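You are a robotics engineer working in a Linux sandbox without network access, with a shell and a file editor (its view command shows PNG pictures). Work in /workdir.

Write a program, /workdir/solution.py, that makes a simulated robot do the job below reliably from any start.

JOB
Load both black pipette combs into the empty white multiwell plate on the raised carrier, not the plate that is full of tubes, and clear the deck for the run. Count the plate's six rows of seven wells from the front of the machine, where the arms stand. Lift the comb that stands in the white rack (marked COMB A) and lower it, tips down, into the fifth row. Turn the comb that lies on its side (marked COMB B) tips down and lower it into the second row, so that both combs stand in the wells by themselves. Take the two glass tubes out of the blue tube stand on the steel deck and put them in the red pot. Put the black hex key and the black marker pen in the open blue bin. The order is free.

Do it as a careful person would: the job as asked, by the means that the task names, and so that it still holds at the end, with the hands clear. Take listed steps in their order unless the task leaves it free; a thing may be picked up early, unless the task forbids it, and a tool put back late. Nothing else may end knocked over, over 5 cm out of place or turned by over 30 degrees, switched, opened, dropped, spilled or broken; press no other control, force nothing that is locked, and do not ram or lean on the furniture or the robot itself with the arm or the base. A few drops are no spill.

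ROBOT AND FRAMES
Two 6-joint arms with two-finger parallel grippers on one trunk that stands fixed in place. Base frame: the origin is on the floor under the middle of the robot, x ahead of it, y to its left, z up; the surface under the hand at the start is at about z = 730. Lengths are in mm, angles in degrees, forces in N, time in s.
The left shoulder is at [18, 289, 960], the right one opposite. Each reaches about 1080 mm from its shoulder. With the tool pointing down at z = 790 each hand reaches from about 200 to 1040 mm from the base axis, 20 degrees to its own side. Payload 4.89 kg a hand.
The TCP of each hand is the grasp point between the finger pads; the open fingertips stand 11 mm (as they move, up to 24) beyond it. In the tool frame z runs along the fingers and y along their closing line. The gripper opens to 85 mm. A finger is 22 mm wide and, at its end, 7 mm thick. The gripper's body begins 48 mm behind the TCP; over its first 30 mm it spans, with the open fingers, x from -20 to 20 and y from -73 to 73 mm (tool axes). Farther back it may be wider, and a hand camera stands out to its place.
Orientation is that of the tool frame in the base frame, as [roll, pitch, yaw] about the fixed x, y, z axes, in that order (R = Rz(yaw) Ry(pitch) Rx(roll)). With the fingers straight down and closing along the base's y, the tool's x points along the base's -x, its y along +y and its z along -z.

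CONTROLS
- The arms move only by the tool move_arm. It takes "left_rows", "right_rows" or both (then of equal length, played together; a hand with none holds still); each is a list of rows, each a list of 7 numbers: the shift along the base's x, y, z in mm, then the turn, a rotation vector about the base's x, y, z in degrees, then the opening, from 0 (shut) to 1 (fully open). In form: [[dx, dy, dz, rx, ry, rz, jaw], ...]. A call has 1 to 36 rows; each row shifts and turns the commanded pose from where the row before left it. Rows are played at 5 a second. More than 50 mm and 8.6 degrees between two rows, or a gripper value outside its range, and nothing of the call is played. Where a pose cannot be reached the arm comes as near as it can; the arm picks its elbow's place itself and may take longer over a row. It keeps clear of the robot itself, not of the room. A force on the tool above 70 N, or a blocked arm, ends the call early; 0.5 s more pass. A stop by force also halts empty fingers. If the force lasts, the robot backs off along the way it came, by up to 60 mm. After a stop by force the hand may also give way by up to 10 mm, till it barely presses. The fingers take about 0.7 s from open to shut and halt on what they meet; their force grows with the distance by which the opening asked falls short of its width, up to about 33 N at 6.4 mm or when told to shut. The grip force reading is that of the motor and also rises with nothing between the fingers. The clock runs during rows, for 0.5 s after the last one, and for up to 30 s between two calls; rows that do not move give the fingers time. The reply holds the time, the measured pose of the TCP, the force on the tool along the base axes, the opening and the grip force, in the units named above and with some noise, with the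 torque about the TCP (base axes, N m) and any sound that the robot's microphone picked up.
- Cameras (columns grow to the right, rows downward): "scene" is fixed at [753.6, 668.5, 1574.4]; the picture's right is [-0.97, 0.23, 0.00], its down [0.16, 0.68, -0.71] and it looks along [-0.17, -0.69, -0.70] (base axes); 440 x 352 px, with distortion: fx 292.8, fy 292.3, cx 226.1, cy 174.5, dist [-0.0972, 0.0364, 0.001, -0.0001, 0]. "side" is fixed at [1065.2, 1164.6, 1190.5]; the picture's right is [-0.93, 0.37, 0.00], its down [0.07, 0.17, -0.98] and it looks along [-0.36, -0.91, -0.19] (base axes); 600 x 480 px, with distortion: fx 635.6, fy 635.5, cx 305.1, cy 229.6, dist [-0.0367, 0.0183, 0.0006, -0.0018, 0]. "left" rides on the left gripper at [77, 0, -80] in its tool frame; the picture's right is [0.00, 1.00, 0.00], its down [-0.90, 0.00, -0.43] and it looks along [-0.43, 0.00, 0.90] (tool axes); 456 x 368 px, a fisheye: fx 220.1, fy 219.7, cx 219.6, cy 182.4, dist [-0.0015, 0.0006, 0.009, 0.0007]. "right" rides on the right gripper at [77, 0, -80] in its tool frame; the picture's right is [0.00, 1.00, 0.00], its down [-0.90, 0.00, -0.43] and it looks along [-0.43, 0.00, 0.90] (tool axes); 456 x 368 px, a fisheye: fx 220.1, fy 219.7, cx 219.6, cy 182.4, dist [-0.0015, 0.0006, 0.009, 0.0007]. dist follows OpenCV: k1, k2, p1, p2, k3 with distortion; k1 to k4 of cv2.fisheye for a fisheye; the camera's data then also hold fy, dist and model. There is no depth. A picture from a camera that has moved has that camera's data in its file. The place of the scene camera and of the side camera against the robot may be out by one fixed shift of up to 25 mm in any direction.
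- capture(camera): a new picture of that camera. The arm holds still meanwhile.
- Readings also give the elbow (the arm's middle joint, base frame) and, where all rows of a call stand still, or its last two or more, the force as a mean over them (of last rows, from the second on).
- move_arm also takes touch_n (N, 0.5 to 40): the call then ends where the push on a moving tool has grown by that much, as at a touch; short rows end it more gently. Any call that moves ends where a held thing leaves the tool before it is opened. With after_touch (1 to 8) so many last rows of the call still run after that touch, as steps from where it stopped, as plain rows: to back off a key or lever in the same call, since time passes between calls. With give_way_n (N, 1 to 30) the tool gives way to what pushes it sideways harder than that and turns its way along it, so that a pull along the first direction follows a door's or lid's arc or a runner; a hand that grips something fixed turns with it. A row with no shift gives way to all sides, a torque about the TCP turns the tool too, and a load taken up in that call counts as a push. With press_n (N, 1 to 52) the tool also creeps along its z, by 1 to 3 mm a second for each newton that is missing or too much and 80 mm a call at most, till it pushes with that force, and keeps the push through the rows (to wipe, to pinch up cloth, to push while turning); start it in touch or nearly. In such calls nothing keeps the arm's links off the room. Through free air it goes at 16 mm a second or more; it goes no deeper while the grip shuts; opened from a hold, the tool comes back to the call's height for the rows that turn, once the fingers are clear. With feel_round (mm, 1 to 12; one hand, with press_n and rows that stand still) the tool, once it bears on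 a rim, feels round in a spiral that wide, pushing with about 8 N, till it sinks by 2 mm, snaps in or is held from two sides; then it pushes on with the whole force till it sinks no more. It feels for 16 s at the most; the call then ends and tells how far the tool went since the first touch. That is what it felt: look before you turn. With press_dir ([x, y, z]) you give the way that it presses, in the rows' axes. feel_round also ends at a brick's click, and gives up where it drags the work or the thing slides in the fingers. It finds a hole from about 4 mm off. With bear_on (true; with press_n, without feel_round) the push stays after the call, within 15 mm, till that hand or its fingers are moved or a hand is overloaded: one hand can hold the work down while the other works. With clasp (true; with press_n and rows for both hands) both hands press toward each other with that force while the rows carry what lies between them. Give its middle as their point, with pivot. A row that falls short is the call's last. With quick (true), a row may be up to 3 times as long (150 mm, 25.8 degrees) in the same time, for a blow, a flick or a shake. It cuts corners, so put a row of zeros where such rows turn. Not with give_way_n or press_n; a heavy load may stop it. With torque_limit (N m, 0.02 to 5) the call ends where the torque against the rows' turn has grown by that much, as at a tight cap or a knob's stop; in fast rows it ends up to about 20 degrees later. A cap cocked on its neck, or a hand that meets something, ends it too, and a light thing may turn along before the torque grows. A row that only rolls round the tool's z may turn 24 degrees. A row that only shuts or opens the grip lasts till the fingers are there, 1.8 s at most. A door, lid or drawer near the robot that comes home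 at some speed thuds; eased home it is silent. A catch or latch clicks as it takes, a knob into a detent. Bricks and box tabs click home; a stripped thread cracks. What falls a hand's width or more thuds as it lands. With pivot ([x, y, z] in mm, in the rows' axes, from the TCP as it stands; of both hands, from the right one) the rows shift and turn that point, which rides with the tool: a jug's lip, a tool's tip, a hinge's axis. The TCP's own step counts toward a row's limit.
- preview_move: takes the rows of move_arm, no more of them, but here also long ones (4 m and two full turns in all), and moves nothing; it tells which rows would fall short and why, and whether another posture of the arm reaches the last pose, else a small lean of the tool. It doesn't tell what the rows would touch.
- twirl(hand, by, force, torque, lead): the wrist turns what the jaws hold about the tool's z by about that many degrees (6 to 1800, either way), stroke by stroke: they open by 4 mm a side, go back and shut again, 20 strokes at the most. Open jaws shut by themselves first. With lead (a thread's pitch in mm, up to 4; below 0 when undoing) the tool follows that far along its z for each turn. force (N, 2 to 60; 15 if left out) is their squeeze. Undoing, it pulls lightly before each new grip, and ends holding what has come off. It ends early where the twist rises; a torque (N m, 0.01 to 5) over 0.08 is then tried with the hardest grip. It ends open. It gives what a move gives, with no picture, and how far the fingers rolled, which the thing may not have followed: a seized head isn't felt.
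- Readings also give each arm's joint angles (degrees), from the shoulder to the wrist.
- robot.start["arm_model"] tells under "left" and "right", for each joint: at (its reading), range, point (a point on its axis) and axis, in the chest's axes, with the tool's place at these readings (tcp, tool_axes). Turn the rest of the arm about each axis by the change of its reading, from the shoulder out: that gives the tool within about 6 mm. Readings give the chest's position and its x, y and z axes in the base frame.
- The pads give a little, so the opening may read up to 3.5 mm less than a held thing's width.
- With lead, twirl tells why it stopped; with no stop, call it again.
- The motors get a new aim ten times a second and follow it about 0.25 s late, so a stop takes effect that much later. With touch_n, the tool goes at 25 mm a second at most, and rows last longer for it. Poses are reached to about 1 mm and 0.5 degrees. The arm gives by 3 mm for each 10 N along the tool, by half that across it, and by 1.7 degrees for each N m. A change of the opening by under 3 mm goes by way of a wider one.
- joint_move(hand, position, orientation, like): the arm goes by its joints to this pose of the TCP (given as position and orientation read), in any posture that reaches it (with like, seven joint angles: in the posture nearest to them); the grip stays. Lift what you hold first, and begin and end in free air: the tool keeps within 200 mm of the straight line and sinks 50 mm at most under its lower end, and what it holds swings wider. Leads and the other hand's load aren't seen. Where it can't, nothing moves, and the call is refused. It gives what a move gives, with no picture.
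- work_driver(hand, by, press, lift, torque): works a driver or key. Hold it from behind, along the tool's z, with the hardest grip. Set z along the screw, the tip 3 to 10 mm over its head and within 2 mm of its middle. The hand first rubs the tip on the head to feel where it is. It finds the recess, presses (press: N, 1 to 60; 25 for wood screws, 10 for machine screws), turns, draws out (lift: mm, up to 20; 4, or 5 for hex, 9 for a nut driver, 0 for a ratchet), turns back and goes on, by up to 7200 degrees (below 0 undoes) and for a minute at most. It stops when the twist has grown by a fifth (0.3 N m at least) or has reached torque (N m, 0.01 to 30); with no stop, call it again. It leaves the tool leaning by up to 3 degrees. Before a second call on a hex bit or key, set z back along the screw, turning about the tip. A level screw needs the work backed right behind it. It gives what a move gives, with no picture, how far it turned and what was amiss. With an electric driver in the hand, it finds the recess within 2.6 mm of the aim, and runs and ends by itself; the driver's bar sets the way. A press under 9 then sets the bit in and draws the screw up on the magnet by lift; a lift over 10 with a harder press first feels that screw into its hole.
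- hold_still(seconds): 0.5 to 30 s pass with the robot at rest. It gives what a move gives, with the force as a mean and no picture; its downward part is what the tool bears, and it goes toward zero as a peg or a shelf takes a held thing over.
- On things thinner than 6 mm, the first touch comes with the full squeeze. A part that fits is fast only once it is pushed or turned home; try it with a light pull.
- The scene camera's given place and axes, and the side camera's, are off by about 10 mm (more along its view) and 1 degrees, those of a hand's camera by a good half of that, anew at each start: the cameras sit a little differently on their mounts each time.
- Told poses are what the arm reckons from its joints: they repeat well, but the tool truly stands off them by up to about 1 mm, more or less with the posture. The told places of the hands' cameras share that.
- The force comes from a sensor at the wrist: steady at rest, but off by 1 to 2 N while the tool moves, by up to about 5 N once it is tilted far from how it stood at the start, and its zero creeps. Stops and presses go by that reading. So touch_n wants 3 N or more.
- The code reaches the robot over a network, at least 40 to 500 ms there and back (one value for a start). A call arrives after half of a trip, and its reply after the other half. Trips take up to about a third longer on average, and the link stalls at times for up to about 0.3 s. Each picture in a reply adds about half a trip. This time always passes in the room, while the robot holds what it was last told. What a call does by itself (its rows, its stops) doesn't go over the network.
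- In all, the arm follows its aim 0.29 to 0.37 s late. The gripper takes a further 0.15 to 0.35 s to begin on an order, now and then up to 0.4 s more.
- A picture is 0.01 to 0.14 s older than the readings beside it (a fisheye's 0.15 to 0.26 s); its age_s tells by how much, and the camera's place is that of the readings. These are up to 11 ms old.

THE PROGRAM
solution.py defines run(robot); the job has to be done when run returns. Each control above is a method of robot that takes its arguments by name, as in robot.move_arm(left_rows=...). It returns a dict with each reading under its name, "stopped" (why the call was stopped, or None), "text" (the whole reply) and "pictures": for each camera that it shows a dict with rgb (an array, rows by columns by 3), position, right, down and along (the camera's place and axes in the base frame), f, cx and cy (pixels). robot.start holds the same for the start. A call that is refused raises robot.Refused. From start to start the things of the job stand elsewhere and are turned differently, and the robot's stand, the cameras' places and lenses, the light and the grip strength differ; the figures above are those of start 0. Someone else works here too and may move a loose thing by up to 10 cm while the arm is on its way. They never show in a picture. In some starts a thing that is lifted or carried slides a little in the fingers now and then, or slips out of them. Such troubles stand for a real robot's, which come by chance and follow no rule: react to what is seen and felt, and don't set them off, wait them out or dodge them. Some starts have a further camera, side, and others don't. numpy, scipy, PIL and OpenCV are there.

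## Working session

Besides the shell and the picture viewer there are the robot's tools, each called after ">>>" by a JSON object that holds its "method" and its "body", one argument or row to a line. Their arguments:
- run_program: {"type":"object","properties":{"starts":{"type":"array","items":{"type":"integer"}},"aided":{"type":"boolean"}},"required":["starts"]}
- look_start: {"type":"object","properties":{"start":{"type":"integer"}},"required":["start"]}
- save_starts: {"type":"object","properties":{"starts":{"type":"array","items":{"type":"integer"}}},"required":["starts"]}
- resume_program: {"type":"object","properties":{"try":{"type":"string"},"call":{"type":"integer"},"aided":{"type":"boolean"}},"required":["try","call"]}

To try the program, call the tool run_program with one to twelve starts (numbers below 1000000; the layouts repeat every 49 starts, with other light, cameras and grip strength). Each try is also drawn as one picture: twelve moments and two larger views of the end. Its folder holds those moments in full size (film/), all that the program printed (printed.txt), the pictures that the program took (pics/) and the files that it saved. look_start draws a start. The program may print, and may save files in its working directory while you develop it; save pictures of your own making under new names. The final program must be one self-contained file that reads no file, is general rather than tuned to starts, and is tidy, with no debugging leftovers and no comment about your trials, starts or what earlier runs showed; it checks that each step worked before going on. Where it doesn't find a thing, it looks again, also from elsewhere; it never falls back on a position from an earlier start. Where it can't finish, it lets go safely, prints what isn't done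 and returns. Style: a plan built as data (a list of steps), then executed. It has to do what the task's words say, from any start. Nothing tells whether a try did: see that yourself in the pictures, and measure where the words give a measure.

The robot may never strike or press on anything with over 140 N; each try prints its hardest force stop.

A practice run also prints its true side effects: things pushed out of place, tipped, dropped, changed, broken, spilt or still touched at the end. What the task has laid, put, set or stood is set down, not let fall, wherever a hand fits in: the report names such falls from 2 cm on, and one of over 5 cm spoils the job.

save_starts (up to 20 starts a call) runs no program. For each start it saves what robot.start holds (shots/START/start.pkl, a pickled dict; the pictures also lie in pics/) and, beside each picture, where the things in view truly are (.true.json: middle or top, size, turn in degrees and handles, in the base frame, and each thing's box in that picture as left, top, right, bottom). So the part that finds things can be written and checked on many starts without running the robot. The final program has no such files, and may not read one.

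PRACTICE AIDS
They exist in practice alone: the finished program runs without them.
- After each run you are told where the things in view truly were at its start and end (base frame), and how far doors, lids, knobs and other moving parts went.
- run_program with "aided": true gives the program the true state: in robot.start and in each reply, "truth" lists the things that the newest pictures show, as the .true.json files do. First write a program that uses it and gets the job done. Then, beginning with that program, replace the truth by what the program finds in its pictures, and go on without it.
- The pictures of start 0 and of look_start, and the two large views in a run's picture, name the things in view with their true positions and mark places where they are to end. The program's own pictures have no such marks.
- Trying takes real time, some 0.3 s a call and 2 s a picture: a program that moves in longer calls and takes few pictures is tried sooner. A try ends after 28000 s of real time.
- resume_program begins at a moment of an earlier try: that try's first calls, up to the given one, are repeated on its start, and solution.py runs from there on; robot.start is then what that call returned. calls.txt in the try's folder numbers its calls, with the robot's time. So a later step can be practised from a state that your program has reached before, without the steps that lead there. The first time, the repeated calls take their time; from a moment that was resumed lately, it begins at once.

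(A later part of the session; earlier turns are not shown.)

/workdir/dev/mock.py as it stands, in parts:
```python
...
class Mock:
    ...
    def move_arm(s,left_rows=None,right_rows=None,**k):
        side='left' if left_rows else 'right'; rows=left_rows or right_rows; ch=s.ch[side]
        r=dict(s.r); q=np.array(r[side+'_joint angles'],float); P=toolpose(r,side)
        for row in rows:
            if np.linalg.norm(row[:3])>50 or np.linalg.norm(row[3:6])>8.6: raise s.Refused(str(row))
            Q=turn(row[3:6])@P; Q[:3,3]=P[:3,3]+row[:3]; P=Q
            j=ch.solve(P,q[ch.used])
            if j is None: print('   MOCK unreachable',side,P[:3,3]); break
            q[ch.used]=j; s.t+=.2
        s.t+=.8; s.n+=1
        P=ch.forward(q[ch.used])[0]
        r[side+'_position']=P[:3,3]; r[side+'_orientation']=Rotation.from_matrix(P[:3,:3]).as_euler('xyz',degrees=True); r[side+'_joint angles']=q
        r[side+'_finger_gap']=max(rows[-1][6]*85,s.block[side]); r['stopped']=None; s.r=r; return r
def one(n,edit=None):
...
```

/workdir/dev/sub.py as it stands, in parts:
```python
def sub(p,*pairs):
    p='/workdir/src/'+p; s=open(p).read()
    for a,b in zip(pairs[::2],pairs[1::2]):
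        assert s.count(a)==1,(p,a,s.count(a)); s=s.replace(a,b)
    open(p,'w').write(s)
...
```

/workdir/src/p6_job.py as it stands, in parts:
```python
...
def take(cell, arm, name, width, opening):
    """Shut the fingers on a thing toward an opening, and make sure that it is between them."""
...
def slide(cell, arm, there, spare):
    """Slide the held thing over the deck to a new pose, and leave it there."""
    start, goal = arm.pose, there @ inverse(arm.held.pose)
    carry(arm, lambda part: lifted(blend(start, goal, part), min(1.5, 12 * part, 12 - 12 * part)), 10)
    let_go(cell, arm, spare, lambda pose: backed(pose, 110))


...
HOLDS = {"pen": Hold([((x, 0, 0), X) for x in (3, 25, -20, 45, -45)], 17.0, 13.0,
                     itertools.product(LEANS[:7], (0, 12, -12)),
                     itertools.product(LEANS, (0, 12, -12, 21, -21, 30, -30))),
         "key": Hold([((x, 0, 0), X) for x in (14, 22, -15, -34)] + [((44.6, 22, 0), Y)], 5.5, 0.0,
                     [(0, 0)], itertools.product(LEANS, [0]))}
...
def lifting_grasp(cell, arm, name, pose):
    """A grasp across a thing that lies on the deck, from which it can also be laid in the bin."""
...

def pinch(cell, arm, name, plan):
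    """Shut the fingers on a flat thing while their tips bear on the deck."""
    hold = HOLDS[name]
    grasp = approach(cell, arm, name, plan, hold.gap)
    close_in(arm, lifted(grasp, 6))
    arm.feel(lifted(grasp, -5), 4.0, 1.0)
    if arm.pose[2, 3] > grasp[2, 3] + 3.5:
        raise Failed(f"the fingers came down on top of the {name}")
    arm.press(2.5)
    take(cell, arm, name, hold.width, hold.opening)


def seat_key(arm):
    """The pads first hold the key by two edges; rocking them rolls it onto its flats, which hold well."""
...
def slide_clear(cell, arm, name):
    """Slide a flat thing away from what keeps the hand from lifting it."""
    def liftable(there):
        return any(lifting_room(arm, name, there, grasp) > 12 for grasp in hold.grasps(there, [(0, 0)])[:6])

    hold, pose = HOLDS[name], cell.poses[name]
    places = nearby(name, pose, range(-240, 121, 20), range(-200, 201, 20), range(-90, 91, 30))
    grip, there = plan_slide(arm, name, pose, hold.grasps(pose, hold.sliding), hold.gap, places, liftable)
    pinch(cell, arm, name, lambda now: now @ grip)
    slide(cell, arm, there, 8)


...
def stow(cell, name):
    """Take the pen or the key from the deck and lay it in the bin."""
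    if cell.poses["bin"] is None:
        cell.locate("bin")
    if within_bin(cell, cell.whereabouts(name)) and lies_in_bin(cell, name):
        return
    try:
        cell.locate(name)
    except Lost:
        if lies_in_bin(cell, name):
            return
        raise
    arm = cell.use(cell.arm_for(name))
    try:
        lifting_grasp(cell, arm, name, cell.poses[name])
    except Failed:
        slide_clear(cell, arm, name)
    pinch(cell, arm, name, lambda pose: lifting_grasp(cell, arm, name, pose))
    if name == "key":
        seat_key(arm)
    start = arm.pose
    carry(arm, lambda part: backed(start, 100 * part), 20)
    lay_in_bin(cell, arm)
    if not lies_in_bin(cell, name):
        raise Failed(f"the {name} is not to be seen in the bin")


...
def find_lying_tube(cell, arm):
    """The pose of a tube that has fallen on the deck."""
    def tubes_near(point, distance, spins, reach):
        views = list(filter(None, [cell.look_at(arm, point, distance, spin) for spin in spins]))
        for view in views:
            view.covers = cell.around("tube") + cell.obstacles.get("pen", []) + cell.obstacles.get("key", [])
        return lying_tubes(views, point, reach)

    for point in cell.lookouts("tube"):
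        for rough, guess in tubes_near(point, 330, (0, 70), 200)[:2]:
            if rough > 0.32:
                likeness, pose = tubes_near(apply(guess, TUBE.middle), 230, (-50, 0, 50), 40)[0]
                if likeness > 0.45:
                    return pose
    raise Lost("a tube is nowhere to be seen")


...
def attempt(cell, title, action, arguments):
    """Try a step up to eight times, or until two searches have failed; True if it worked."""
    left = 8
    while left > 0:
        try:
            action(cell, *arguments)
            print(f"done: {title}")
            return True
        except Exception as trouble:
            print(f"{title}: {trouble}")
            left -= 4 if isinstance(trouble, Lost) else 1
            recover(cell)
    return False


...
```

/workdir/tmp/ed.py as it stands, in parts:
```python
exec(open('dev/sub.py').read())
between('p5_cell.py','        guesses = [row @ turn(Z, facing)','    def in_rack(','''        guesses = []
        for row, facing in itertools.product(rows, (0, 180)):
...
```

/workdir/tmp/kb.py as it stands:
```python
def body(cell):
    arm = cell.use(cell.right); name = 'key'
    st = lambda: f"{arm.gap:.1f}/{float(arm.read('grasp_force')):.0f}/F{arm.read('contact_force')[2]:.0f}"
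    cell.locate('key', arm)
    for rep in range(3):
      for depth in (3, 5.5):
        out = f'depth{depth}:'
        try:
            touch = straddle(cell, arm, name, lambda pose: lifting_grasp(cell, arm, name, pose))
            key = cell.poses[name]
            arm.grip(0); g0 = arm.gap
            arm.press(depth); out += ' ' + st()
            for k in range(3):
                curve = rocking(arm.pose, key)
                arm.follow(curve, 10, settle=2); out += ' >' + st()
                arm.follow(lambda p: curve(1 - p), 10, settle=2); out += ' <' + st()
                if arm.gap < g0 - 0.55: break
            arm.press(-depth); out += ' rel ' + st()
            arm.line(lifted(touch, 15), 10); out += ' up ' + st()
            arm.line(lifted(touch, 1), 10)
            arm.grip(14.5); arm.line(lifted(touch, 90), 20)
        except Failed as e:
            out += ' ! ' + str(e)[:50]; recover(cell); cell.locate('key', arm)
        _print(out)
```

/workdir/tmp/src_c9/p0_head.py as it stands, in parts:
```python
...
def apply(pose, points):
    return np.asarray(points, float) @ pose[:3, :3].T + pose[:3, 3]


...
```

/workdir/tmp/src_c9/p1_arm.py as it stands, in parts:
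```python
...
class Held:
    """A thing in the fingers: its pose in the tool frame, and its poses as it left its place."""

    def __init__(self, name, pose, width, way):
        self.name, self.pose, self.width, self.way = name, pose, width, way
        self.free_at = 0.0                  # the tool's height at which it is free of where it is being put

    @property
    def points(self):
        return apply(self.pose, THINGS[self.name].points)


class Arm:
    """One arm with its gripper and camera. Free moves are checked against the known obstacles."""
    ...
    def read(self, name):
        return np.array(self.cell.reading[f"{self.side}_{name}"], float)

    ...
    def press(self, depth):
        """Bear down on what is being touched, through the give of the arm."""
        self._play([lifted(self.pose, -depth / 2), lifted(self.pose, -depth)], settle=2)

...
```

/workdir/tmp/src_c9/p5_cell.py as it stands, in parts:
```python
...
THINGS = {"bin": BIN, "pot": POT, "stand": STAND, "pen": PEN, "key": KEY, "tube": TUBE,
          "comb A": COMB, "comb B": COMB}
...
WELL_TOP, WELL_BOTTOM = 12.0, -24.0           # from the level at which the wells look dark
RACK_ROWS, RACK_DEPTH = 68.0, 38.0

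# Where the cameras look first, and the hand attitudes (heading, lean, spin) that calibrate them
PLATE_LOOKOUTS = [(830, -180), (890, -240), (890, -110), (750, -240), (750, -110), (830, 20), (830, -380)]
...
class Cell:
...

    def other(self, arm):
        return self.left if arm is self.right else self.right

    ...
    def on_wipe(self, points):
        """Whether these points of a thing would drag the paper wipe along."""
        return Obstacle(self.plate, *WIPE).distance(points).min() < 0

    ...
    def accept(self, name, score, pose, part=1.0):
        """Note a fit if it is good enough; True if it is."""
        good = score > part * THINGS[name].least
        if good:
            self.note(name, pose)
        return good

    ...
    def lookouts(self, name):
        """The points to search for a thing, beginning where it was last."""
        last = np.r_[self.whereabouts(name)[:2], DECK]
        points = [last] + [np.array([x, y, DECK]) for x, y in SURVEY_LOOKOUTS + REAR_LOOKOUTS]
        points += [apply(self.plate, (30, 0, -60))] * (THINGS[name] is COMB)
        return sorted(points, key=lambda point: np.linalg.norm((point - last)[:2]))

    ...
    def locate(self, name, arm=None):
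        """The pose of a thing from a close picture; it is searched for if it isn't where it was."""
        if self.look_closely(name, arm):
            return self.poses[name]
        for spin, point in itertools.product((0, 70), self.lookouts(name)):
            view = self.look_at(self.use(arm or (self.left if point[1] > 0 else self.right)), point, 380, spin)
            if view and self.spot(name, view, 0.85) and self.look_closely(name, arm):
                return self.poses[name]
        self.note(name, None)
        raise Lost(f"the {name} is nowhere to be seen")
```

```bash
cd /workdir && rm -rf tmp/src_c10 && cp -r src tmp/src_c10 && python3 - <<'EOF'
exec(open('dev/sub.py').read())
sub('p6_job.py',
'''def pinch(cell, arm, name, plan):
    """Shut the fingers on a flat thing while their tips bear on the deck."""''',
'''def pinch(cell, arm, name, plan, depth, opening):
    """Shut the fingers on a flat thing while their tips bear down on the deck by some depth."""''',
'''    arm.press(2.5)
    take(cell, arm, name, hold.width, hold.opening)''',
'''    arm.press(depth)
    take(cell, arm, name, hold.width, opening)''',
'''    pinch(cell, arm, name, lambda now: now @ grip)
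    slide(cell, arm, there, 8)''',
'''    pinch(cell, arm, name, lambda now: now @ grip, 5.0, max(hold.opening, 3.5))
    arm.press(-2.5)
    slide(cell, arm, there, 8)''',
'''    pinch(cell, arm, name, lambda pose: lifting_grasp(cell, arm, name, pose))
    if name == "key":
        seat_key(arm)''',
'''    pinch(cell, arm, name, lambda pose: lifting_grasp(cell, arm, name, pose), 2.5, HOLDS[name].opening)
    if name == "key" and not cell.on_wipe(apply(arm.pose, arm.held.points)):
        seat_key(arm)''',
'''    """Try a step up to eight times, or until two searches have failed; True if it worked."""''',
'''    """Try a step up to eight times, until two searches have failed, or until it is late; True if it worked."""''',
'''            left -= 4 if isinstance(trouble, Lost) else 1
''',
'''            left -= 8 if cell.late else 4 if isinstance(trouble, Lost) else 1
''',
'''    for point in cell.lookouts("tube"):
''',
'''    for point in itertools.takewhile(lambda _: not cell.late, cell.lookouts("tube")):
''')
sub('p5_cell.py',
'''RACK_ROWS, RACK_DEPTH = 68.0, 38.0
''',
'''RACK_ROWS, RACK_DEPTH = 68.0, 38.0
PATIENCE = 1500.0                             # seconds, after which nothing is searched for or tried again
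''',
'''    def other(self, arm):
''',
'''    @property
    def late(self):
        return self.reading["time"] - self.robot.start["time"] > PATIENCE

    def other(self, arm):
''',
'''        """Note a fit if it is good enough; True if it is."""
        good = score > part * THINGS[name].least
''',
'''        """Note a fit if it is good enough, and is not a like thing that is known already; True if it is."""
        thing = THINGS[name]
        good = score > part * thing.least and all(
            np.linalg.norm(apply(known - pose, thing.middle)) > 30 for other, known in self.poses.items()
            if other != name and THINGS[other] is thing and known is not None)
''',
'''        for spin, point in itertools.product((0, 70), self.lookouts(name)):
            view''',
'''        for spin, point in itertools.product((0, 70), self.lookouts(name)):
            if self.late:
                break
            view''')
EOF
./mk.sh && grep -n "time" dev/mock.py | head; sed -i "s/r\['stopped'\]=None; s.r=r/r['stopped']=None; r['time']=s.t; s.r=r/" dev/mock.py; cat dev/lib.py | head -20; (cd /workdir && timeout 200 python3 dev/mock.py 0 &  timeout 200 python3 dev/mock.py 2; wait)
```

```text
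2069 solution.py
69:    t=time.time()
72:    print(n,W['plate'][:2,3].round(),f'{m.t:.0f}s {m.n}c {m.pics}p cpu{time.time()-t:.0f}',' '.join(notes).replace('lean','').replace('room','').replace('cal8 cal8','').replace('Rtube:0,19 >7 ','T ').replace('comb ',''),list(dict.fromkeys(o for o in out if not o.startswith(('done','not done')) and o!='the job is done'))[:4],flush=True)
import pickle, glob, sys, os, time
import numpy as np, cv2
np.set_printoptions(suppress=True, precision=2, linewidth=170)
for _f in sorted(glob.glob('/workdir/src/p[0-9]_*.py')):
    exec(compile(open(_f).read(), _f, 'exec'))
def toolpose(state, side):
    p=shift(state[f'{side}_position']); p[:3,:3]=Rotation.from_euler('xyz',state[f'{side}_orientation'],degrees=True).as_matrix(); return p
def loadlog(run):
    d=pickle.load(open(f'/workdir/runs/{run}/log.pkl','rb'))
    if isinstance(d,dict): return d['log'],d.get('start')
    return d,None
def mkview(e,mount=None):
    s=e['state']; c=e['cam']
    return View(e['pic'],np.zeros(6) if mount is None else np.array(mount,float),toolpose(s,c),s[f'{c}_finger_gap'])
def montage(ims,out,cols=3):
    h=max(i.shape[0] for i in ims);w=max(i.shape[1] for i in ims)
    M=np.zeros(((len(ims)+cols-1)//cols*h,cols*w,3),np.uint8)
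    for k,i in enumerate(ims):
        r,c=divmod(k,cols)
        if i.ndim==2: i=np.dstack([i]*3)
2 [ 781. -183.] 477s 167c 50p cpu27  T h0t7 T h0t7 Rkey:0,52 >8 Rpen:10,37 >5 RA:40,55 >85 [ 936. -183.]f0 LB:0,28 >75 [867.  91.]23 LB:16,28 >25 [ 845. -183.]f0 []
0 [ 881. -183.] 459s 161c 50p cpu29  T h0t7 T h0t7 Rkey:0,7 >8 Rpen:0,19 >5 RA:40,49 >85 [ 936. -183.]f0 LB:16,56 >70 [817. 141.]38 LB:16,74 >25 [ 845. -183.]f0 []
```

```bash
cd /workdir && grep -n -i -E "debug|todo|trial[^s]|earlier|layout|truth|pickle|open\(|imwrite" solution.py; grep -n "#" solution.py | grep -v "^.*# -----" | cut -c1-170; awk 'length>122' solution.py | wc -l; python3 -m pyflakes solution.py 2>&1 | head; cp solution.py tmp/solution_clean_v2.py
```

```text
844:                slopes = [((view.project(apply(trial, rows[:, :3])) - pixels) * outward).sum(1) / 0.05
845:                          for trial in nudged]
183:        self.low[2], self.low[4], self.high[4] = 15.0, 25.0, 155.0          # clear of the singular postures
234:        self.free_at = 0.0                  # the tool's height at which it is free of where it is being put
247:        self.mount = np.zeros(6)            # where the camera sits, against its given place
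248:        self.opening = OPEN                 # the opening last asked for
276:    # -- planning
356:    # -- moving
673:# How the outline of a part shows: (layer, sign of inside against outside or 0, weight)
976:FLOOR = 5.0                                  # of the pot and the bin, above the deck
1006:# How a lying tube shows in the relief: (brightness, from and to along it, from and to beside its axis)
1053:# The machine as boxes in the frame of the empty plate's wells, and the rack in that of its free holes
1064:WELL_TOP, WELL_BOTTOM = 12.0, -24.0           # from the level at which the wells look dark
1066:PATIENCE = 1500.0                             # seconds, after which nothing is searched for or tried again
1068:# Where the cameras look first, and the hand attitudes (heading, lean, spin) that calibrate them
1161:    # -- the fixed things, which also calibrate the cameras
1206:    # -- the loose things
1404:        if opening == 0 and arm.read("grasp_force") < 15:          # they stalled short of their full squeeze
1556:    lean = np.degrees(np.arctan(held[0, 2] / held[2, 2]))          # of the tool, when the thing is level
1612:    arm.press(4.5)                          # or the fingertips would climb onto the key
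1698:STAND_HOLES = [(0, 36.0 * k, 11) for k in range(-2, 3)]          # where a tube's tip rests
2031:# (title, action, its arguments, whether the later steps depend on it)
1
python3.13: No module named pyflakes
```

>>> {"method": "run_program", "body": {
  "starts": [294,295,296,297,298,299,300,301,302,303],
  "aided": false
}}

```text
start 294: the program ran to its end; ended at 588 s after 208 calls; force stops 0; side effects: hex key was let fall 2 cm into its place; picture: runs/042_start294/film.png
truly, at the start (base frame, mm): pipette comb middle [650.0, 340.0, 815.0], turned -90.0 degrees; left plate fifth row top [926.0, -183.0, 964.0], turned -90.0 degrees; pipette comb middle [915.0, 91.0, 751.0], turned -82.0 degrees; left plate second row top [835.0, -183.0, 964.0], turned -90.0 degrees; glass tube middle [650.0, -236.0, 788.0], turned -90.0 degrees; reject pot middle [471.0, -270.0, 773.0], turned 15.0 degrees; glass tube middle [650.0, -308.0, 788.0], turned -90.0 degrees; hex key middle [581.0, -291.0, 732.0], turned 84.0 degrees; parts bin middle [441.0, 115.0, 792.0], turned -54.0 degrees; marker pen middle [469.0, -106.0, 739.0], turned -84.0 degrees
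truly, at the end (base frame, mm): pipette comb middle [944.0, -183.0, 1043.0], turned -90.0 degrees; pipette comb middle [853.0, -183.0, 1043.0], turned -90.0 degrees; left plate second row top [836.0, -183.0, 964.0], turned -90.0 degrees; glass tube middle [495.0, -269.0, 778.0], turned -119.0 degrees; reject pot middle [471.0, -270.0, 773.0], turned 15.0 degrees; glass tube middle [447.0, -268.0, 778.0], turned -120.0 degrees; hex key middle [485.0, 102.0, 736.0], turned 151.0 degrees; parts bin middle [444.0, 111.0, 792.0], turned -55.0 degrees; marker pen middle [441.0, 112.0, 748.0], turned 35.0 degrees; spray bottle trigger middle [636.0, 802.0, 955.0], turned to -0.0 degrees (shut 0.0, open 20.0)
truly, parts that move: spray bottle trigger turns from 0 (shut) to 20 (open) degrees: -0 at the start, -0 to -0 on the way, -0 at the end; plate carrier turns from 0 (shut) to 180 (open) degrees: 0 at the start, 0 to 0 on the way, -0 at the end; digital scale tare button slides from 0 (shut) to 2 (open) mm: -0 at the start, -0 to -0 on the way, -0 at the end; black feed screw turns from 0 (shut) to 360 (open) degrees: -0 at the start, -0 to -0 on the way, -0 at the end; lift column slides from 0 (shut) to 120 (open) mm: -0 at the start, -0 to -0 on the way, -0 at the end; far left machine door turns from 0 (shut) to 100 (open) degrees: 0 at the start, 0 to 0 on the way, 0 at the end; middle left machine door turns from 0 (shut) to 100 (open) degrees: 0 at the start, 0 to 0 on the way, 0 at the end
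done: find the empty plate
done: find the rack
done: survey the deck
done: first tube into the pot
done: second tube into the pot
done: hex key into the bin
marker pen into the bin: the fingers missed the pen
done: marker pen into the bin
done: comb A into the fifth row
done: comb B into the second row
done: comb A still in its row
done: left hand clear
done: right hand clear
the job is done

start 295: the program ran to its end; ended at 796 s after 250 calls; force stops 0; side effects: none; picture: runs/042_start295/film.png
truly, at the start (base frame, mm): pipette comb middle [600.0, 340.0, 815.0], turned -90.0 degrees; left plate fifth row top [876.0, -183.0, 964.0], turned -90.0 degrees; pipette comb middle [865.0, 91.0, 751.0], turned -82.0 degrees; left plate second row top [785.0, -183.0, 964.0], turned -90.0 degrees; glass tube middle [600.0, -236.0, 788.0], turned -90.0 degrees; reject pot middle [386.0, -168.0, 773.0], turned 158.0 degrees; glass tube middle [600.0, -308.0, 788.0], turned -90.0 degrees; hex key middle [558.0, -157.0, 732.0], turned -151.0 degrees; parts bin middle [408.0, 184.0, 792.0], turned 42.0 degrees; marker pen middle [461.0, -39.0, 739.0], turned -13.0 degrees; glass tube middle [755.0, -350.0, 955.0], turned -90.0 degrees; glass tube middle [755.0, -378.0, 955.0], turned -90.0 degrees; glass tube middle [786.0, -350.0, 955.0], turned -90.0 degrees; glass tube middle [755.0, -407.0, 955.0], turned -90.0 degrees; multiwell plate middle [831.0, -183.0, 989.0], turned -90.0 degrees; glass tube middle [786.0, -379.0, 955.0], turned -90.0 degrees
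truly, at the end (base frame, mm): pipette comb middle [894.0, -183.0, 1043.0], turned -90.0 degrees; pipette comb middle [803.0, -183.0, 1043.0], turned -90.0 degrees; left plate second row top [786.0, -183.0, 964.0], turned -90.0 degrees; glass tube middle [362.0, -171.0, 778.0], turned -119.0 degrees; reject pot middle [386.0, -168.0, 773.0], turned 158.0 degrees; glass tube middle [410.0, -167.0, 778.0], turned -118.0 degrees; hex key middle [400.0, 165.0, 736.0], turned 130.0 degrees; parts bin middle [408.0, 184.0, 792.0], turned 42.0 degrees; marker pen middle [416.0, 188.0, 742.0], turned 132.0 degrees
truly, parts that move: plate carrier turns from 0 (shut) to 180 (open) degrees: 0 at the start, 0 to 0 on the way, -0 at the end; spray bottle trigger turns from 0 (shut) to 20 (open) degrees: -0 at the start, -0 to -0 on the way, -0 at the end; black feed screw turns from 0 (shut) to 360 (open) degrees: -0 at the start, -0 to -0 on the way, -0 at the end; digital scale tare button slides from 0 (shut) to 2 (open) mm: -0 at the start, -0 to -0 on the way, -0 at the end; middle left machine door turns from 0 (shut) to 100 (open) degrees: 0 at the start, 0 to 0 on the way, 0 at the end; lift column slides from 0 (shut) to 120 (open) mm: -0 at the start, -0 to -0 on the way, -0 at the end
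done: find the empty plate
done: find the rack
done: survey the deck
done: first tube into the pot
done: second tube into the pot
done: hex key into the bin
done: marker pen into the bin
done: comb A into the fifth row
comb B into the second row: the comb B slipped out of the fingers
comb B into the second row: the comb B slipped out of the fingers
comb B into the second row: the comb B slipped out of the fingers
done: comb B into the second row
done: comb A still in its row
done: left hand clear
done: right hand clear
the job is done

start 296: the program ran to its end; ended at 565 s after 196 calls; force stops 0; side effects: none; picture: runs/042_start296/film.png
truly, at the start (base frame, mm): pipette comb middle [550.0, 340.0, 815.0], turned -90.0 degrees; left plate fifth row top [826.0, -183.0, 964.0], turned -90.0 degrees; pipette comb middle [815.0, 91.0, 751.0], turned -82.0 degrees; left plate second row top [735.0, -183.0, 964.0], turned -90.0 degrees; glass tube middle [550.0, -236.0, 788.0], turned -90.0 degrees; reject pot middle [426.0, -245.0, 773.0], turned -9.0 degrees; glass tube middle [550.0, -308.0, 788.0], turned -90.0 degrees; hex key middle [447.0, -59.0, 732.0], turned 1.0 degrees; parts bin middle [343.0, 179.0, 792.0], turned 130.0 degrees; marker pen middle [581.0, -41.0, 739.0], turned -35.0 degrees; glass tube middle [705.0, -350.0, 955.0], turned -90.0 degrees; glass tube middle [705.0, -378.0, 955.0], turned -90.0 degrees; glass tube middle [736.0, -350.0, 955.0], turned -90.0 degrees; glass tube middle [705.0, -407.0, 955.0], turned -90.0 degrees; multiwell plate middle [781.0, -183.0, 989.0], turned -90.0 degrees; glass tube middle [736.0, -379.0, 955.0], turned -90.0 degrees
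truly, at the end (base frame, mm): pipette comb middle [844.0, -183.0, 1043.0], turned -90.0 degrees; left plate fifth row top [827.0, -183.0, 964.0], turned -90.0 degrees; pipette comb middle [753.0, -183.0, 1043.0], turned -90.0 degrees; left plate second row top [736.0, -183.0, 964.0], turned -90.0 degrees; glass tube middle [402.0, -243.0, 778.0], turned -119.0 degrees; reject pot middle [426.0, -245.0, 773.0], turned -9.0 degrees; glass tube middle [450.0, -248.0, 778.0], turned -119.0 degrees; hex key middle [371.0, 175.0, 736.0], turned -126.0 degrees; parts bin middle [343.0, 179.0, 792.0], turned 130.0 degrees; marker pen middle [340.0, 178.0, 743.0], turned -140.0 degrees; spray bottle trigger middle [536.0, 802.0, 955.0], turned to -0.0 degrees (shut 0.0, open 20.0); glass tube middle [705.0, -520.0, 955.0], turned -90.0 degrees
truly, parts that move: plate carrier turns from 0 (shut) to 180 (open) degrees: 0 at the start, 0 to 0 on the way, -0 at the end; spray bottle trigger turns from 0 (shut) to 20 (open) degrees: -0 at the start, -0 to -0 on the way, -0 at the end; black feed screw turns from 0 (shut) to 360 (open) degrees: -0 at the start, -0 to -0 on the way, -0 at the end; digital scale tare button slides from 0 (shut) to 2 (open) mm: -0 at the start, -0 to -0 on the way, -0 at the end; lift column slides from 0 (shut) to 120 (open) mm: -0 at the start, -0 to -0 on the way, -0 at the end
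done: find the empty plate
done: find the rack
done: survey the deck
done: first tube into the pot
done: second tube into the pot
hex key into the bin: the key slipped out of the fingers
done: hex key into the bin
done: marker pen into the bin
done: comb A into the fifth row
done: comb B into the second row
done: comb A still in its row
done: left hand clear
done: right hand clear
the job is done

start 297: the program ran to its end; ended at 547 s after 193 calls; force stops 0; side effects: none; picture: runs/042_start297/film.png
truly, at the start (base frame, mm): pipette comb middle [650.0, 290.0, 815.0], turned -90.0 degrees; left plate fifth row top [926.0, -233.0, 964.0], turned -90.0 degrees; pipette comb middle [915.0, 41.0, 751.0], turned -82.0 degrees; left plate second row top [836.0, -233.0, 964.0], turned -90.0 degrees; glass tube middle [650.0, -286.0, 788.0], turned -90.0 degrees; reject pot middle [456.0, -597.0, 773.0], turned -160.0 degrees; glass tube middle [650.0, -358.0, 788.0], turned -90.0 degrees; hex key middle [570.0, -209.0, 732.0], turned 21.0 degrees; parts bin middle [454.0, 127.0, 792.0], turned 29.0 degrees; marker pen middle [391.0, -179.0, 739.0], turned 154.0 degrees; glass tube middle [805.0, -400.0, 955.0], turned -90.0 degrees; glass tube middle [805.0, -428.0, 955.0], turned -90.0 degrees; glass tube middle [805.0, -457.0, 955.0], turned -90.0 degrees
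truly, at the end (base frame, mm): pipette comb middle [944.0, -233.0, 1043.0], turned -90.0 degrees; left plate fifth row top [927.0, -233.0, 964.0], turned -90.0 degrees; pipette comb middle [853.0, -233.0, 1043.0], turned -90.0 degrees; left plate second row top [836.0, -233.0, 964.0], turned -90.0 degrees; glass tube middle [432.0, -596.0, 778.0], turned -122.0 degrees; reject pot middle [456.0, -597.0, 773.0], turned -160.0 degrees; glass tube middle [481.0, -599.0, 778.0], turned -121.0 degrees; hex key middle [448.0, 100.0, 736.0], turned 117.0 degrees; parts bin middle [454.0, 127.0, 792.0], turned 29.0 degrees; marker pen middle [480.0, 78.0, 776.0], turned 119.0 degrees
truly, parts that move: spray bottle trigger turns from 0 (shut) to 20 (open) degrees: -0 at the start, -0 to -0 on the way, -0 at the end; plate carrier turns from 0 (shut) to 180 (open) degrees: 0 at the start, 0 to 0 on the way, -0 at the end; black feed screw turns from 0 (shut) to 360 (open) degrees: -0 at the start, -0 to -0 on the way, -0 at the end; digital scale tare button slides from 0 (shut) to 2 (open) mm: -0 at the start, -0 to -0 on the way, -0 at the end; reset button slides from 0 (shut) to 4 (open) mm: -0 at the start, -0 to -0 on the way, -0 at the end; feed button slides from 0 (shut) to 4 (open) mm: -0 at the start, -0 to -0 on the way, -0 at the end; main switch turns from 0 (shut) to 90 (open) degrees: 90 at the start, 90 to 90 on the way, 90 at the end; swap button slides from 0 (shut) to 4 (open) mm: -0 at the start, -0 to -0 on the way, -0 at the end
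done: find the empty plate
done: find the rack
done: survey the deck
done: first tube into the pot
done: second tube into the pot
done: hex key into the bin
done: marker pen into the bin
done: comb A into the fifth row
done: comb B into the second row
done: comb A still in its row
done: left hand clear
done: right hand clear
the job is done

start 298: the program ran to its end; ended at 575 s after 196 calls; force stops 0; side effects: none; picture: runs/042_start298/film.png
truly, at the start (base frame, mm): pipette comb middle [650.0, 340.0, 815.0], turned -90.0 degrees; left plate fifth row top [926.0, -183.0, 964.0], turned -90.0 degrees; pipette comb middle [915.0, 91.0, 751.0], turned -82.0 degrees; left plate second row top [836.0, -183.0, 964.0], turned -90.0 degrees; glass tube middle [650.0, -236.0, 788.0], turned -90.0 degrees; reject pot middle [410.0, -397.0, 773.0], turned -19.0 degrees; glass tube middle [650.0, -308.0, 788.0], turned -90.0 degrees; hex key middle [584.0, -115.0, 732.0], turned -92.0 degrees; parts bin middle [463.0, 163.0, 792.0], turned -2.0 degrees; marker pen middle [406.0, -114.0, 739.0], turned -65.0 degrees; glass tube middle [805.0, -350.0, 955.0], turned -90.0 degrees; glass tube middle [805.0, -378.0, 955.0], turned -90.0 degrees; glass tube middle [805.0, -407.0, 955.0], turned -90.0 degrees; glass tube middle [805.0, -435.0, 955.0], turned -90.0 degrees; glass tube middle [805.0, -463.0, 955.0], turned -90.0 degrees; glass tube middle [836.0, -350.0, 955.0], turned -90.0 degrees
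truly, at the end (base frame, mm): pipette comb middle [944.0, -183.0, 1043.0], turned -90.0 degrees; pipette comb middle [853.0, -183.0, 1043.0], turned -90.0 degrees; left plate second row top [836.0, -183.0, 964.0], turned -90.0 degrees; glass tube middle [386.0, -400.0, 778.0], turned -118.0 degrees; reject pot middle [410.0, -397.0, 773.0], turned -19.0 degrees; glass tube middle [434.0, -398.0, 778.0], turned -119.0 degrees; hex key middle [446.0, 151.0, 736.0], turned 86.0 degrees; parts bin middle [463.0, 163.0, 792.0], turned -2.0 degrees; marker pen middle [464.0, 160.0, 748.0], turned 87.0 degrees; spray bottle trigger middle [636.0, 803.0, 955.0], turned to -0.0 degrees (shut 0.0, open 20.0)
truly, parts that move: spray bottle trigger turns from 0 (shut) to 20 (open) degrees: -0 at the start, -0 to -0 on the way, -0 at the end; plate carrier turns from 0 (shut) to 180 (open) degrees: 0 at the start, 0 to 0 on the way, -0 at the end; black feed screw turns from 0 (shut) to 360 (open) degrees: -0 at the start, -0 to -0 on the way, -0 at the end; digital scale tare button slides from 0 (shut) to 2 (open) mm: -0 at the start, -0 to -0 on the way, -0 at the end; lift column slides from 0 (shut) to 120 (open) mm: -0 at the start, -0 to -0 on the way, -0 at the end; far left machine door turns from 0 (shut) to 100 (open) degrees: 0 at the start, 0 to 0 on the way, 0 at the end; middle left machine door turns from 0 (shut) to 100 (open) degrees: 0 at the start, 0 to 0 on the way, 0 at the end
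done: find the empty plate
done: find the rack
done: survey the deck
done: first tube into the pot
done: second tube into the pot
done: hex key into the bin
done: marker pen into the bin
done: comb A into the fifth row
done: comb B into the second row
done: comb A still in its row
done: left hand clear
done: right hand clear
the job is done

start 299: the program ran to its end; ended at 535 s after 191 calls; force stops 0; side effects: none; picture: runs/042_start299/film.png
truly, at the start (base frame, mm): pipette comb middle [650.0, 340.0, 815.0], turned -90.0 degrees; left plate fifth row top [926.0, -183.0, 964.0], turned -90.0 degrees; pipette comb middle [915.0, 91.0, 751.0], turned -82.0 degrees; left plate second row top [836.0, -183.0, 964.0], turned -90.0 degrees; glass tube middle [650.0, -236.0, 788.0], turned -90.0 degrees; reject pot middle [408.0, -401.0, 773.0], turned 69.0 degrees; glass tube middle [650.0, -308.0, 788.0], turned -90.0 degrees; hex key middle [541.0, -37.0, 732.0], turned -32.0 degrees; parts bin middle [457.0, 181.0, 792.0], turned -60.0 degrees; marker pen middle [403.0, -123.0, 739.0], turned 49.0 degrees; glass tube middle [805.0, -350.0, 955.0], turned -90.0 degrees; glass tube middle [805.0, -378.0, 955.0], turned -90.0 degrees; glass tube middle [805.0, -407.0, 955.0], turned -90.0 degrees; glass tube middle [805.0, -435.0, 955.0], turned -90.0 degrees
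truly, at the end (base frame, mm): pipette comb middle [944.0, -183.0, 1043.0], turned -90.0 degrees; pipette comb middle [853.0, -183.0, 1043.0], turned -90.0 degrees; left plate second row top [836.0, -183.0, 964.0], turned -90.0 degrees; glass tube middle [384.0, -398.0, 778.0], turned -118.0 degrees; reject pot middle [408.0, -401.0, 773.0], turned 69.0 degrees; glass tube middle [432.0, -404.0, 778.0], turned -119.0 degrees; hex key middle [436.0, 192.0, 736.0], turned 29.0 degrees; parts bin middle [457.0, 181.0, 792.0], turned -60.0 degrees; marker pen middle [460.0, 171.0, 742.0], turned 29.0 degrees; spray bottle trigger middle [636.0, 803.0, 955.0], turned to -0.0 degrees (shut 0.0, open 20.0)
truly, parts that move: spray bottle trigger turns from 0 (shut) to 20 (open) degrees: -0 at the start, -0 to -0 on the way, -0 at the end; plate carrier turns from 0 (shut) to 180 (open) degrees: 0 at the start, 0 to 0 on the way, -0 at the end; black feed screw turns from 0 (shut) to 360 (open) degrees: -0 at the start, -0 to -0 on the way, -0 at the end; digital scale tare button slides from 0 (shut) to 2 (open) mm: -0 at the start, -0 to -0 on the way, -0 at the end; lift column slides from 0 (shut) to 120 (open) mm: -0 at the start, -0 to -0 on the way, -0 at the end; reset button slides from 0 (shut) to 4 (open) mm: -0 at the start, -0 to -0 on the way, -0 at the end; middle left machine door turns from 0 (shut) to 100 (open) degrees: 0 at the start, 0 to 0 on the way, 0 at the end; far left machine door turns from 0 (shut) to 100 (open) degrees: 0 at the start, 0 to 0 on the way, 0 at the end
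done: find the empty plate
done: find the rack
done: survey the deck
done: first tube into the pot
done: second tube into the pot
done: hex key into the bin
done: marker pen into the bin
done: comb A into the fifth row
done: comb B into the second row
done: comb A still in its row
done: left hand clear
done: right hand clear
the job is done

start 300: the program ran to its end; ended at 688 s after 238 calls; force stops 0; side effects: none; picture: runs/042_start300/film.png
truly, at the start (base frame, mm): pipette comb middle [550.0, 390.0, 815.0], turned -90.0 degrees; left plate fifth row top [826.0, -133.0, 964.0], turned -90.0 degrees; pipette comb middle [815.0, 141.0, 751.0], turned -82.0 degrees; left plate second row top [735.0, -133.0, 964.0], turned -90.0 degrees; glass tube middle [550.0, -186.0, 788.0], turned -90.0 degrees; reject pot middle [299.0, -264.0, 773.0], turned -13.0 degrees; glass tube middle [550.0, -258.0, 788.0], turned -90.0 degrees; hex key middle [583.0, 11.0, 732.0], turned 31.0 degrees; parts bin middle [336.0, 197.0, 792.0], turned 99.0 degrees; marker pen middle [294.0, -115.0, 739.0], turned 59.0 degrees; glass tube middle [705.0, -300.0, 955.0], turned -90.0 degrees; glass tube middle [705.0, -328.0, 955.0], turned -90.0 degrees; glass tube middle [705.0, -357.0, 955.0], turned -90.0 degrees; glass tube middle [736.0, -300.0, 955.0], turned -90.0 degrees; glass tube middle [705.0, -385.0, 955.0], turned -90.0 degrees; glass tube middle [736.0, -329.0, 955.0], turned -90.0 degrees
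truly, at the end (base frame, mm): pipette comb middle [844.0, -133.0, 1043.0], turned -90.0 degrees; left plate fifth row top [827.0, -133.0, 964.0], turned -90.0 degrees; pipette comb middle [753.0, -133.0, 1043.0], turned -90.0 degrees; left plate second row top [736.0, -133.0, 964.0], turned -90.0 degrees; glass tube middle [288.0, -242.0, 778.0], turned -180.0 degrees; reject pot middle [299.0, -264.0, 773.0], turned -13.0 degrees; glass tube middle [322.0, -262.0, 777.0], turned -105.0 degrees; hex key middle [322.0, 178.0, 736.0], turned -173.0 degrees; parts bin middle [336.0, 197.0, 792.0], turned 99.0 degrees; marker pen middle [338.0, 209.0, 742.0], turned -172.0 degrees; spray bottle trigger middle [536.0, 852.0, 955.0], turned to -0.0 degrees (shut 0.0, open 20.0)
truly, parts that move: plate carrier turns from 0 (shut) to 180 (open) degrees: 0 at the start, 0 to 0 on the way, -0 at the end; spray bottle trigger turns from 0 (shut) to 20 (open) degrees: -0 at the start, -0 to -0 on the way, -0 at the end; black feed screw turns from 0 (shut) to 360 (open) degrees: -0 at the start, -0 to -0 on the way, -0 at the end; digital scale tare button slides from 0 (shut) to 2 (open) mm: -0 at the start, -0 to -0 on the way, -0 at the end; middle left machine door turns from 0 (shut) to 100 (open) degrees: 0 at the start, 0 to 0 on the way, 0 at the end; lift column slides from 0 (shut) to 120 (open) mm: -0 at the start, -0 to -0 on the way, -0 at the end; far left machine door turns from 0 (shut) to 100 (open) degrees: 0 at the start, 0 to 0 on the way, 0 at the end
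done: find the empty plate
done: find the rack
done: survey the deck
done: first tube into the pot
done: second tube into the pot
done: hex key into the bin
done: marker pen into the bin
done: comb A into the fifth row
comb B into the second row: the comb B slipped out of the fingers
done: comb B into the second row
done: comb A still in its row
done: left hand clear
done: right hand clear
the job is done

start 301: the program ran to its end; ended at 561 s after 208 calls; force stops 0; side effects: none; picture: runs/042_start301/film.png
truly, at the start (base frame, mm): pipette comb middle [550.0, 340.0, 815.0], turned -90.0 degrees; left plate fifth row top [826.0, -183.0, 964.0], turned -90.0 degrees; pipette comb middle [815.0, 91.0, 751.0], turned -82.0 degrees; left plate second row top [735.0, -183.0, 964.0], turned -90.0 degrees; glass tube middle [550.0, -236.0, 788.0], turned -90.0 degrees; reject pot middle [438.0, -305.0, 773.0], turned -30.0 degrees; glass tube middle [550.0, -308.0, 788.0], turned -90.0 degrees; hex key middle [553.0, -75.0, 732.0], turned 42.0 degrees; parts bin middle [346.0, 113.0, 792.0], turned -83.0 degrees; marker pen middle [320.0, -164.0, 739.0], turned -21.0 degrees; glass tube middle [705.0, -350.0, 955.0], turned -90.0 degrees; glass tube middle [705.0, -378.0, 955.0], turned -90.0 degrees; glass tube middle [705.0, -407.0, 955.0], turned -90.0 degrees; glass tube middle [736.0, -350.0, 955.0], turned -90.0 degrees; glass tube middle [705.0, -435.0, 955.0], turned -90.0 degrees; glass tube middle [736.0, -379.0, 955.0], turned -90.0 degrees
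truly, at the end (base frame, mm): pipette comb middle [844.0, -184.0, 1043.0], turned -90.0 degrees; pipette comb middle [753.0, -183.0, 1043.0], turned -90.0 degrees; left plate second row top [736.0, -184.0, 964.0], turned -90.0 degrees; glass tube middle [414.0, -304.0, 778.0], turned -130.0 degrees; reject pot middle [438.0, -305.0, 773.0], turned -30.0 degrees; glass tube middle [461.0, -308.0, 778.0], turned -125.0 degrees; hex key middle [361.0, 130.0, 736.0], turned 6.0 degrees; parts bin middle [346.0, 113.0, 792.0], turned -83.0 degrees; marker pen middle [344.0, 110.0, 748.0], turned 6.0 degrees
truly, parts that move: spray bottle trigger turns from 0 (shut) to 20 (open) degrees: -0 at the start, -0 to -0 on the way, -0 at the end; plate carrier turns from 0 (shut) to 180 (open) degrees: 0 at the start, 0 to 0 on the way, -0 at the end; black feed screw turns from 0 (shut) to 360 (open) degrees: -0 at the start, -0 to -0 on the way, -0 at the end; digital scale tare button slides from 0 (shut) to 2 (open) mm: -0 at the start, -0 to -0 on the way, -0 at the end; lift column slides from 0 (shut) to 120 (open) mm: -0 at the start, -0 to -0 on the way, -0 at the end; middle left machine door turns from 0 (shut) to 100 (open) degrees: 0 at the start, 0 to 0 on the way, 0 at the end
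done: find the empty plate
done: find the rack
done: survey the deck
done: first tube into the pot
done: second tube into the pot
done: hex key into the bin
done: marker pen into the bin
done: comb A into the fifth row
done: comb B into the second row
done: comb A still in its row
done: left hand clear
done: right hand clear
the job is done

start 302: the program ran to its end; ended at 609 s after 220 calls; force stops 0; side effects: none; picture: runs/042_start302/film.png
truly, at the start (base frame, mm): pipette comb middle [600.0, 290.0, 815.0], turned -90.0 degrees; left plate fifth row top [876.0, -233.0, 964.0], turned -90.0 degrees; pipette comb middle [865.0, 41.0, 751.0], turned -82.0 degrees; left plate second row top [786.0, -233.0, 964.0], turned -90.0 degrees; glass tube middle [600.0, -286.0, 788.0], turned -90.0 degrees; reject pot middle [419.0, -472.0, 773.0], turned 165.0 degrees; glass tube middle [600.0, -358.0, 788.0], turned -90.0 degrees; hex key middle [652.0, -153.0, 732.0], turned 107.0 degrees; parts bin middle [399.0, 99.0, 792.0], turned 34.0 degrees; marker pen middle [421.0, -167.0, 739.0], turned 27.0 degrees; glass tube middle [755.0, -400.0, 955.0], turned -90.0 degrees; glass tube middle [755.0, -428.0, 955.0], turned -90.0 degrees; glass tube middle [755.0, -457.0, 955.0], turned -90.0 degrees; glass tube middle [786.0, -400.0, 955.0], turned -90.0 degrees; glass tube middle [755.0, -485.0, 955.0], turned -90.0 degrees; glass tube middle [786.0, -428.0, 955.0], turned -90.0 degrees
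truly, at the end (base frame, mm): pipette comb middle [894.0, -233.0, 1043.0], turned -90.0 degrees; pipette comb middle [803.0, -233.0, 1043.0], turned -90.0 degrees; left plate second row top [786.0, -233.0, 964.0], turned -90.0 degrees; glass tube middle [396.0, -474.0, 778.0], turned -119.0 degrees; reject pot middle [419.0, -472.0, 773.0], turned 165.0 degrees; glass tube middle [443.0, -476.0, 778.0], turned -120.0 degrees; hex key middle [393.0, 71.0, 736.0], turned 123.0 degrees; parts bin middle [399.0, 99.0, 792.0], turned 34.0 degrees; marker pen middle [414.0, 81.0, 744.0], turned -57.0 degrees; spray bottle trigger middle [586.0, 753.0, 955.0], turned to -0.0 degrees (shut 0.0, open 20.0)
truly, parts that move: spray bottle trigger turns from 0 (shut) to 20 (open) degrees: -0 at the start, -0 to -0 on the way, -0 at the end; plate carrier turns from 0 (shut) to 180 (open) degrees: 0 at the start, 0 to 0 on the way, -0 at the end; digital scale tare button slides from 0 (shut) to 2 (open) mm: -0 at the start, -0 to -0 on the way, -0 at the end; black feed screw turns from 0 (shut) to 360 (open) degrees: -0 at the start, -0 to -0 on the way, -0 at the end; lift column slides from 0 (shut) to 120 (open) mm: -0 at the start, -0 to -0 on the way, -0 at the end; far left machine door turns from 0 (shut) to 100 (open) degrees: 0 at the start, 0 to 0 on the way, 0 at the end; middle left machine door turns from 0 (shut) to 100 (open) degrees: 0 at the start, 0 to 0 on the way, 0 at the end
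done: find the empty plate
done: find the rack
done: survey the deck
done: first tube into the pot
done: second tube into the pot
hex key into the bin: the fingers missed the key
right arm: stopped in row 4 (right hand): the held thing left the tool; the commanded pose is now the measured one
done: hex key into the bin
done: marker pen into the bin
done: comb A into the fifth row
done: comb B into the second row
done: comb A still in its row
done: left hand clear
done: right hand clear
the job is done

start 303: the program ran to its end; ended at 641 s after 209 calls; force stops 0; side effects: none; picture: runs/042_start303/film.png
truly, at the start (base frame, mm): pipette comb middle [600.0, 390.0, 815.0], turned -90.0 degrees; left plate fifth row top [876.0, -133.0, 964.0], turned -90.0 degrees; pipette comb middle [865.0, 141.0, 751.0], turned -82.0 degrees; left plate second row top [785.0, -133.0, 964.0], turned -90.0 degrees; glass tube middle [600.0, -186.0, 788.0], turned -90.0 degrees; reject pot middle [352.0, -386.0, 773.0], turned 53.0 degrees; glass tube middle [600.0, -258.0, 788.0], turned -90.0 degrees; hex key middle [632.0, -95.0, 732.0], turned 58.0 degrees; parts bin middle [399.0, 193.0, 792.0], turned 45.0 degrees; marker pen middle [351.0, -138.0, 739.0], turned 112.0 degrees; glass tube middle [755.0, -300.0, 955.0], turned -90.0 degrees; glass tube middle [755.0, -328.0, 955.0], turned -90.0 degrees; glass tube middle [755.0, -357.0, 955.0], turned -90.0 degrees; glass tube middle [755.0, -385.0, 955.0], turned -90.0 degrees; glass tube middle [786.0, -300.0, 955.0], turned -90.0 degrees; glass tube middle [786.0, -329.0, 955.0], turned -90.0 degrees
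truly, at the end (base frame, mm): pipette comb middle [894.0, -134.0, 1043.0], turned -90.0 degrees; left plate fifth row top [877.0, -134.0, 964.0], turned -90.0 degrees; pipette comb middle [803.0, -134.0, 1043.0], turned -90.0 degrees; left plate second row top [786.0, -134.0, 964.0], turned -90.0 degrees; glass tube middle [339.0, -405.0, 778.0], turned -58.0 degrees; reject pot middle [352.0, -386.0, 773.0], turned 53.0 degrees; glass tube middle [376.0, -387.0, 778.0], turned -119.0 degrees; hex key middle [361.0, 207.0, 736.0], turned 134.0 degrees; parts bin middle [399.0, 193.0, 792.0], turned 45.0 degrees; marker pen middle [406.0, 199.0, 742.0], turned 135.0 degrees
truly, parts that move: plate carrier turns from 0 (shut) to 180 (open) degrees: 0 at the start, 0 to 0 on the way, -0 at the end; spray bottle trigger turns from 0 (shut) to 20 (open) degrees: -0 at the start, -0 to -0 on the way, -0 at the end; black feed screw turns from 0 (shut) to 360 (open) degrees: -0 at the start, -0 to -0 on the way, -0 at the end; digital scale tare button slides from 0 (shut) to 2 (open) mm: -0 at the start, -0 to -0 on the way, -0 at the end; reset button slides from 0 (shut) to 4 (open) mm: -0 at the start, -0 to -0 on the way, -0 at the end; lift column slides from 0 (shut) to 120 (open) mm: -0 at the start, -0 to -0 on the way, -0 at the end; far left machine door turns from 0 (shut) to 100 (open) degrees: 0 at the start, 0 to 0 on the way, 0 at the end; middle left machine door turns from 0 (shut) to 100 (open) degrees: 0 at the start, 0 to 0 on the way, 0 at the end
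done: find the empty plate
done: find the rack
done: survey the deck
done: first tube into the pot
done: second tube into the pot
hex key into the bin: the fingers missed the key
done: hex key into the bin
done: marker pen into the bin
done: comb A into the fifth row
done: comb B into the second row
done: comb A still in its row
done: left hand clear
done: right hand clear
the job is done
```

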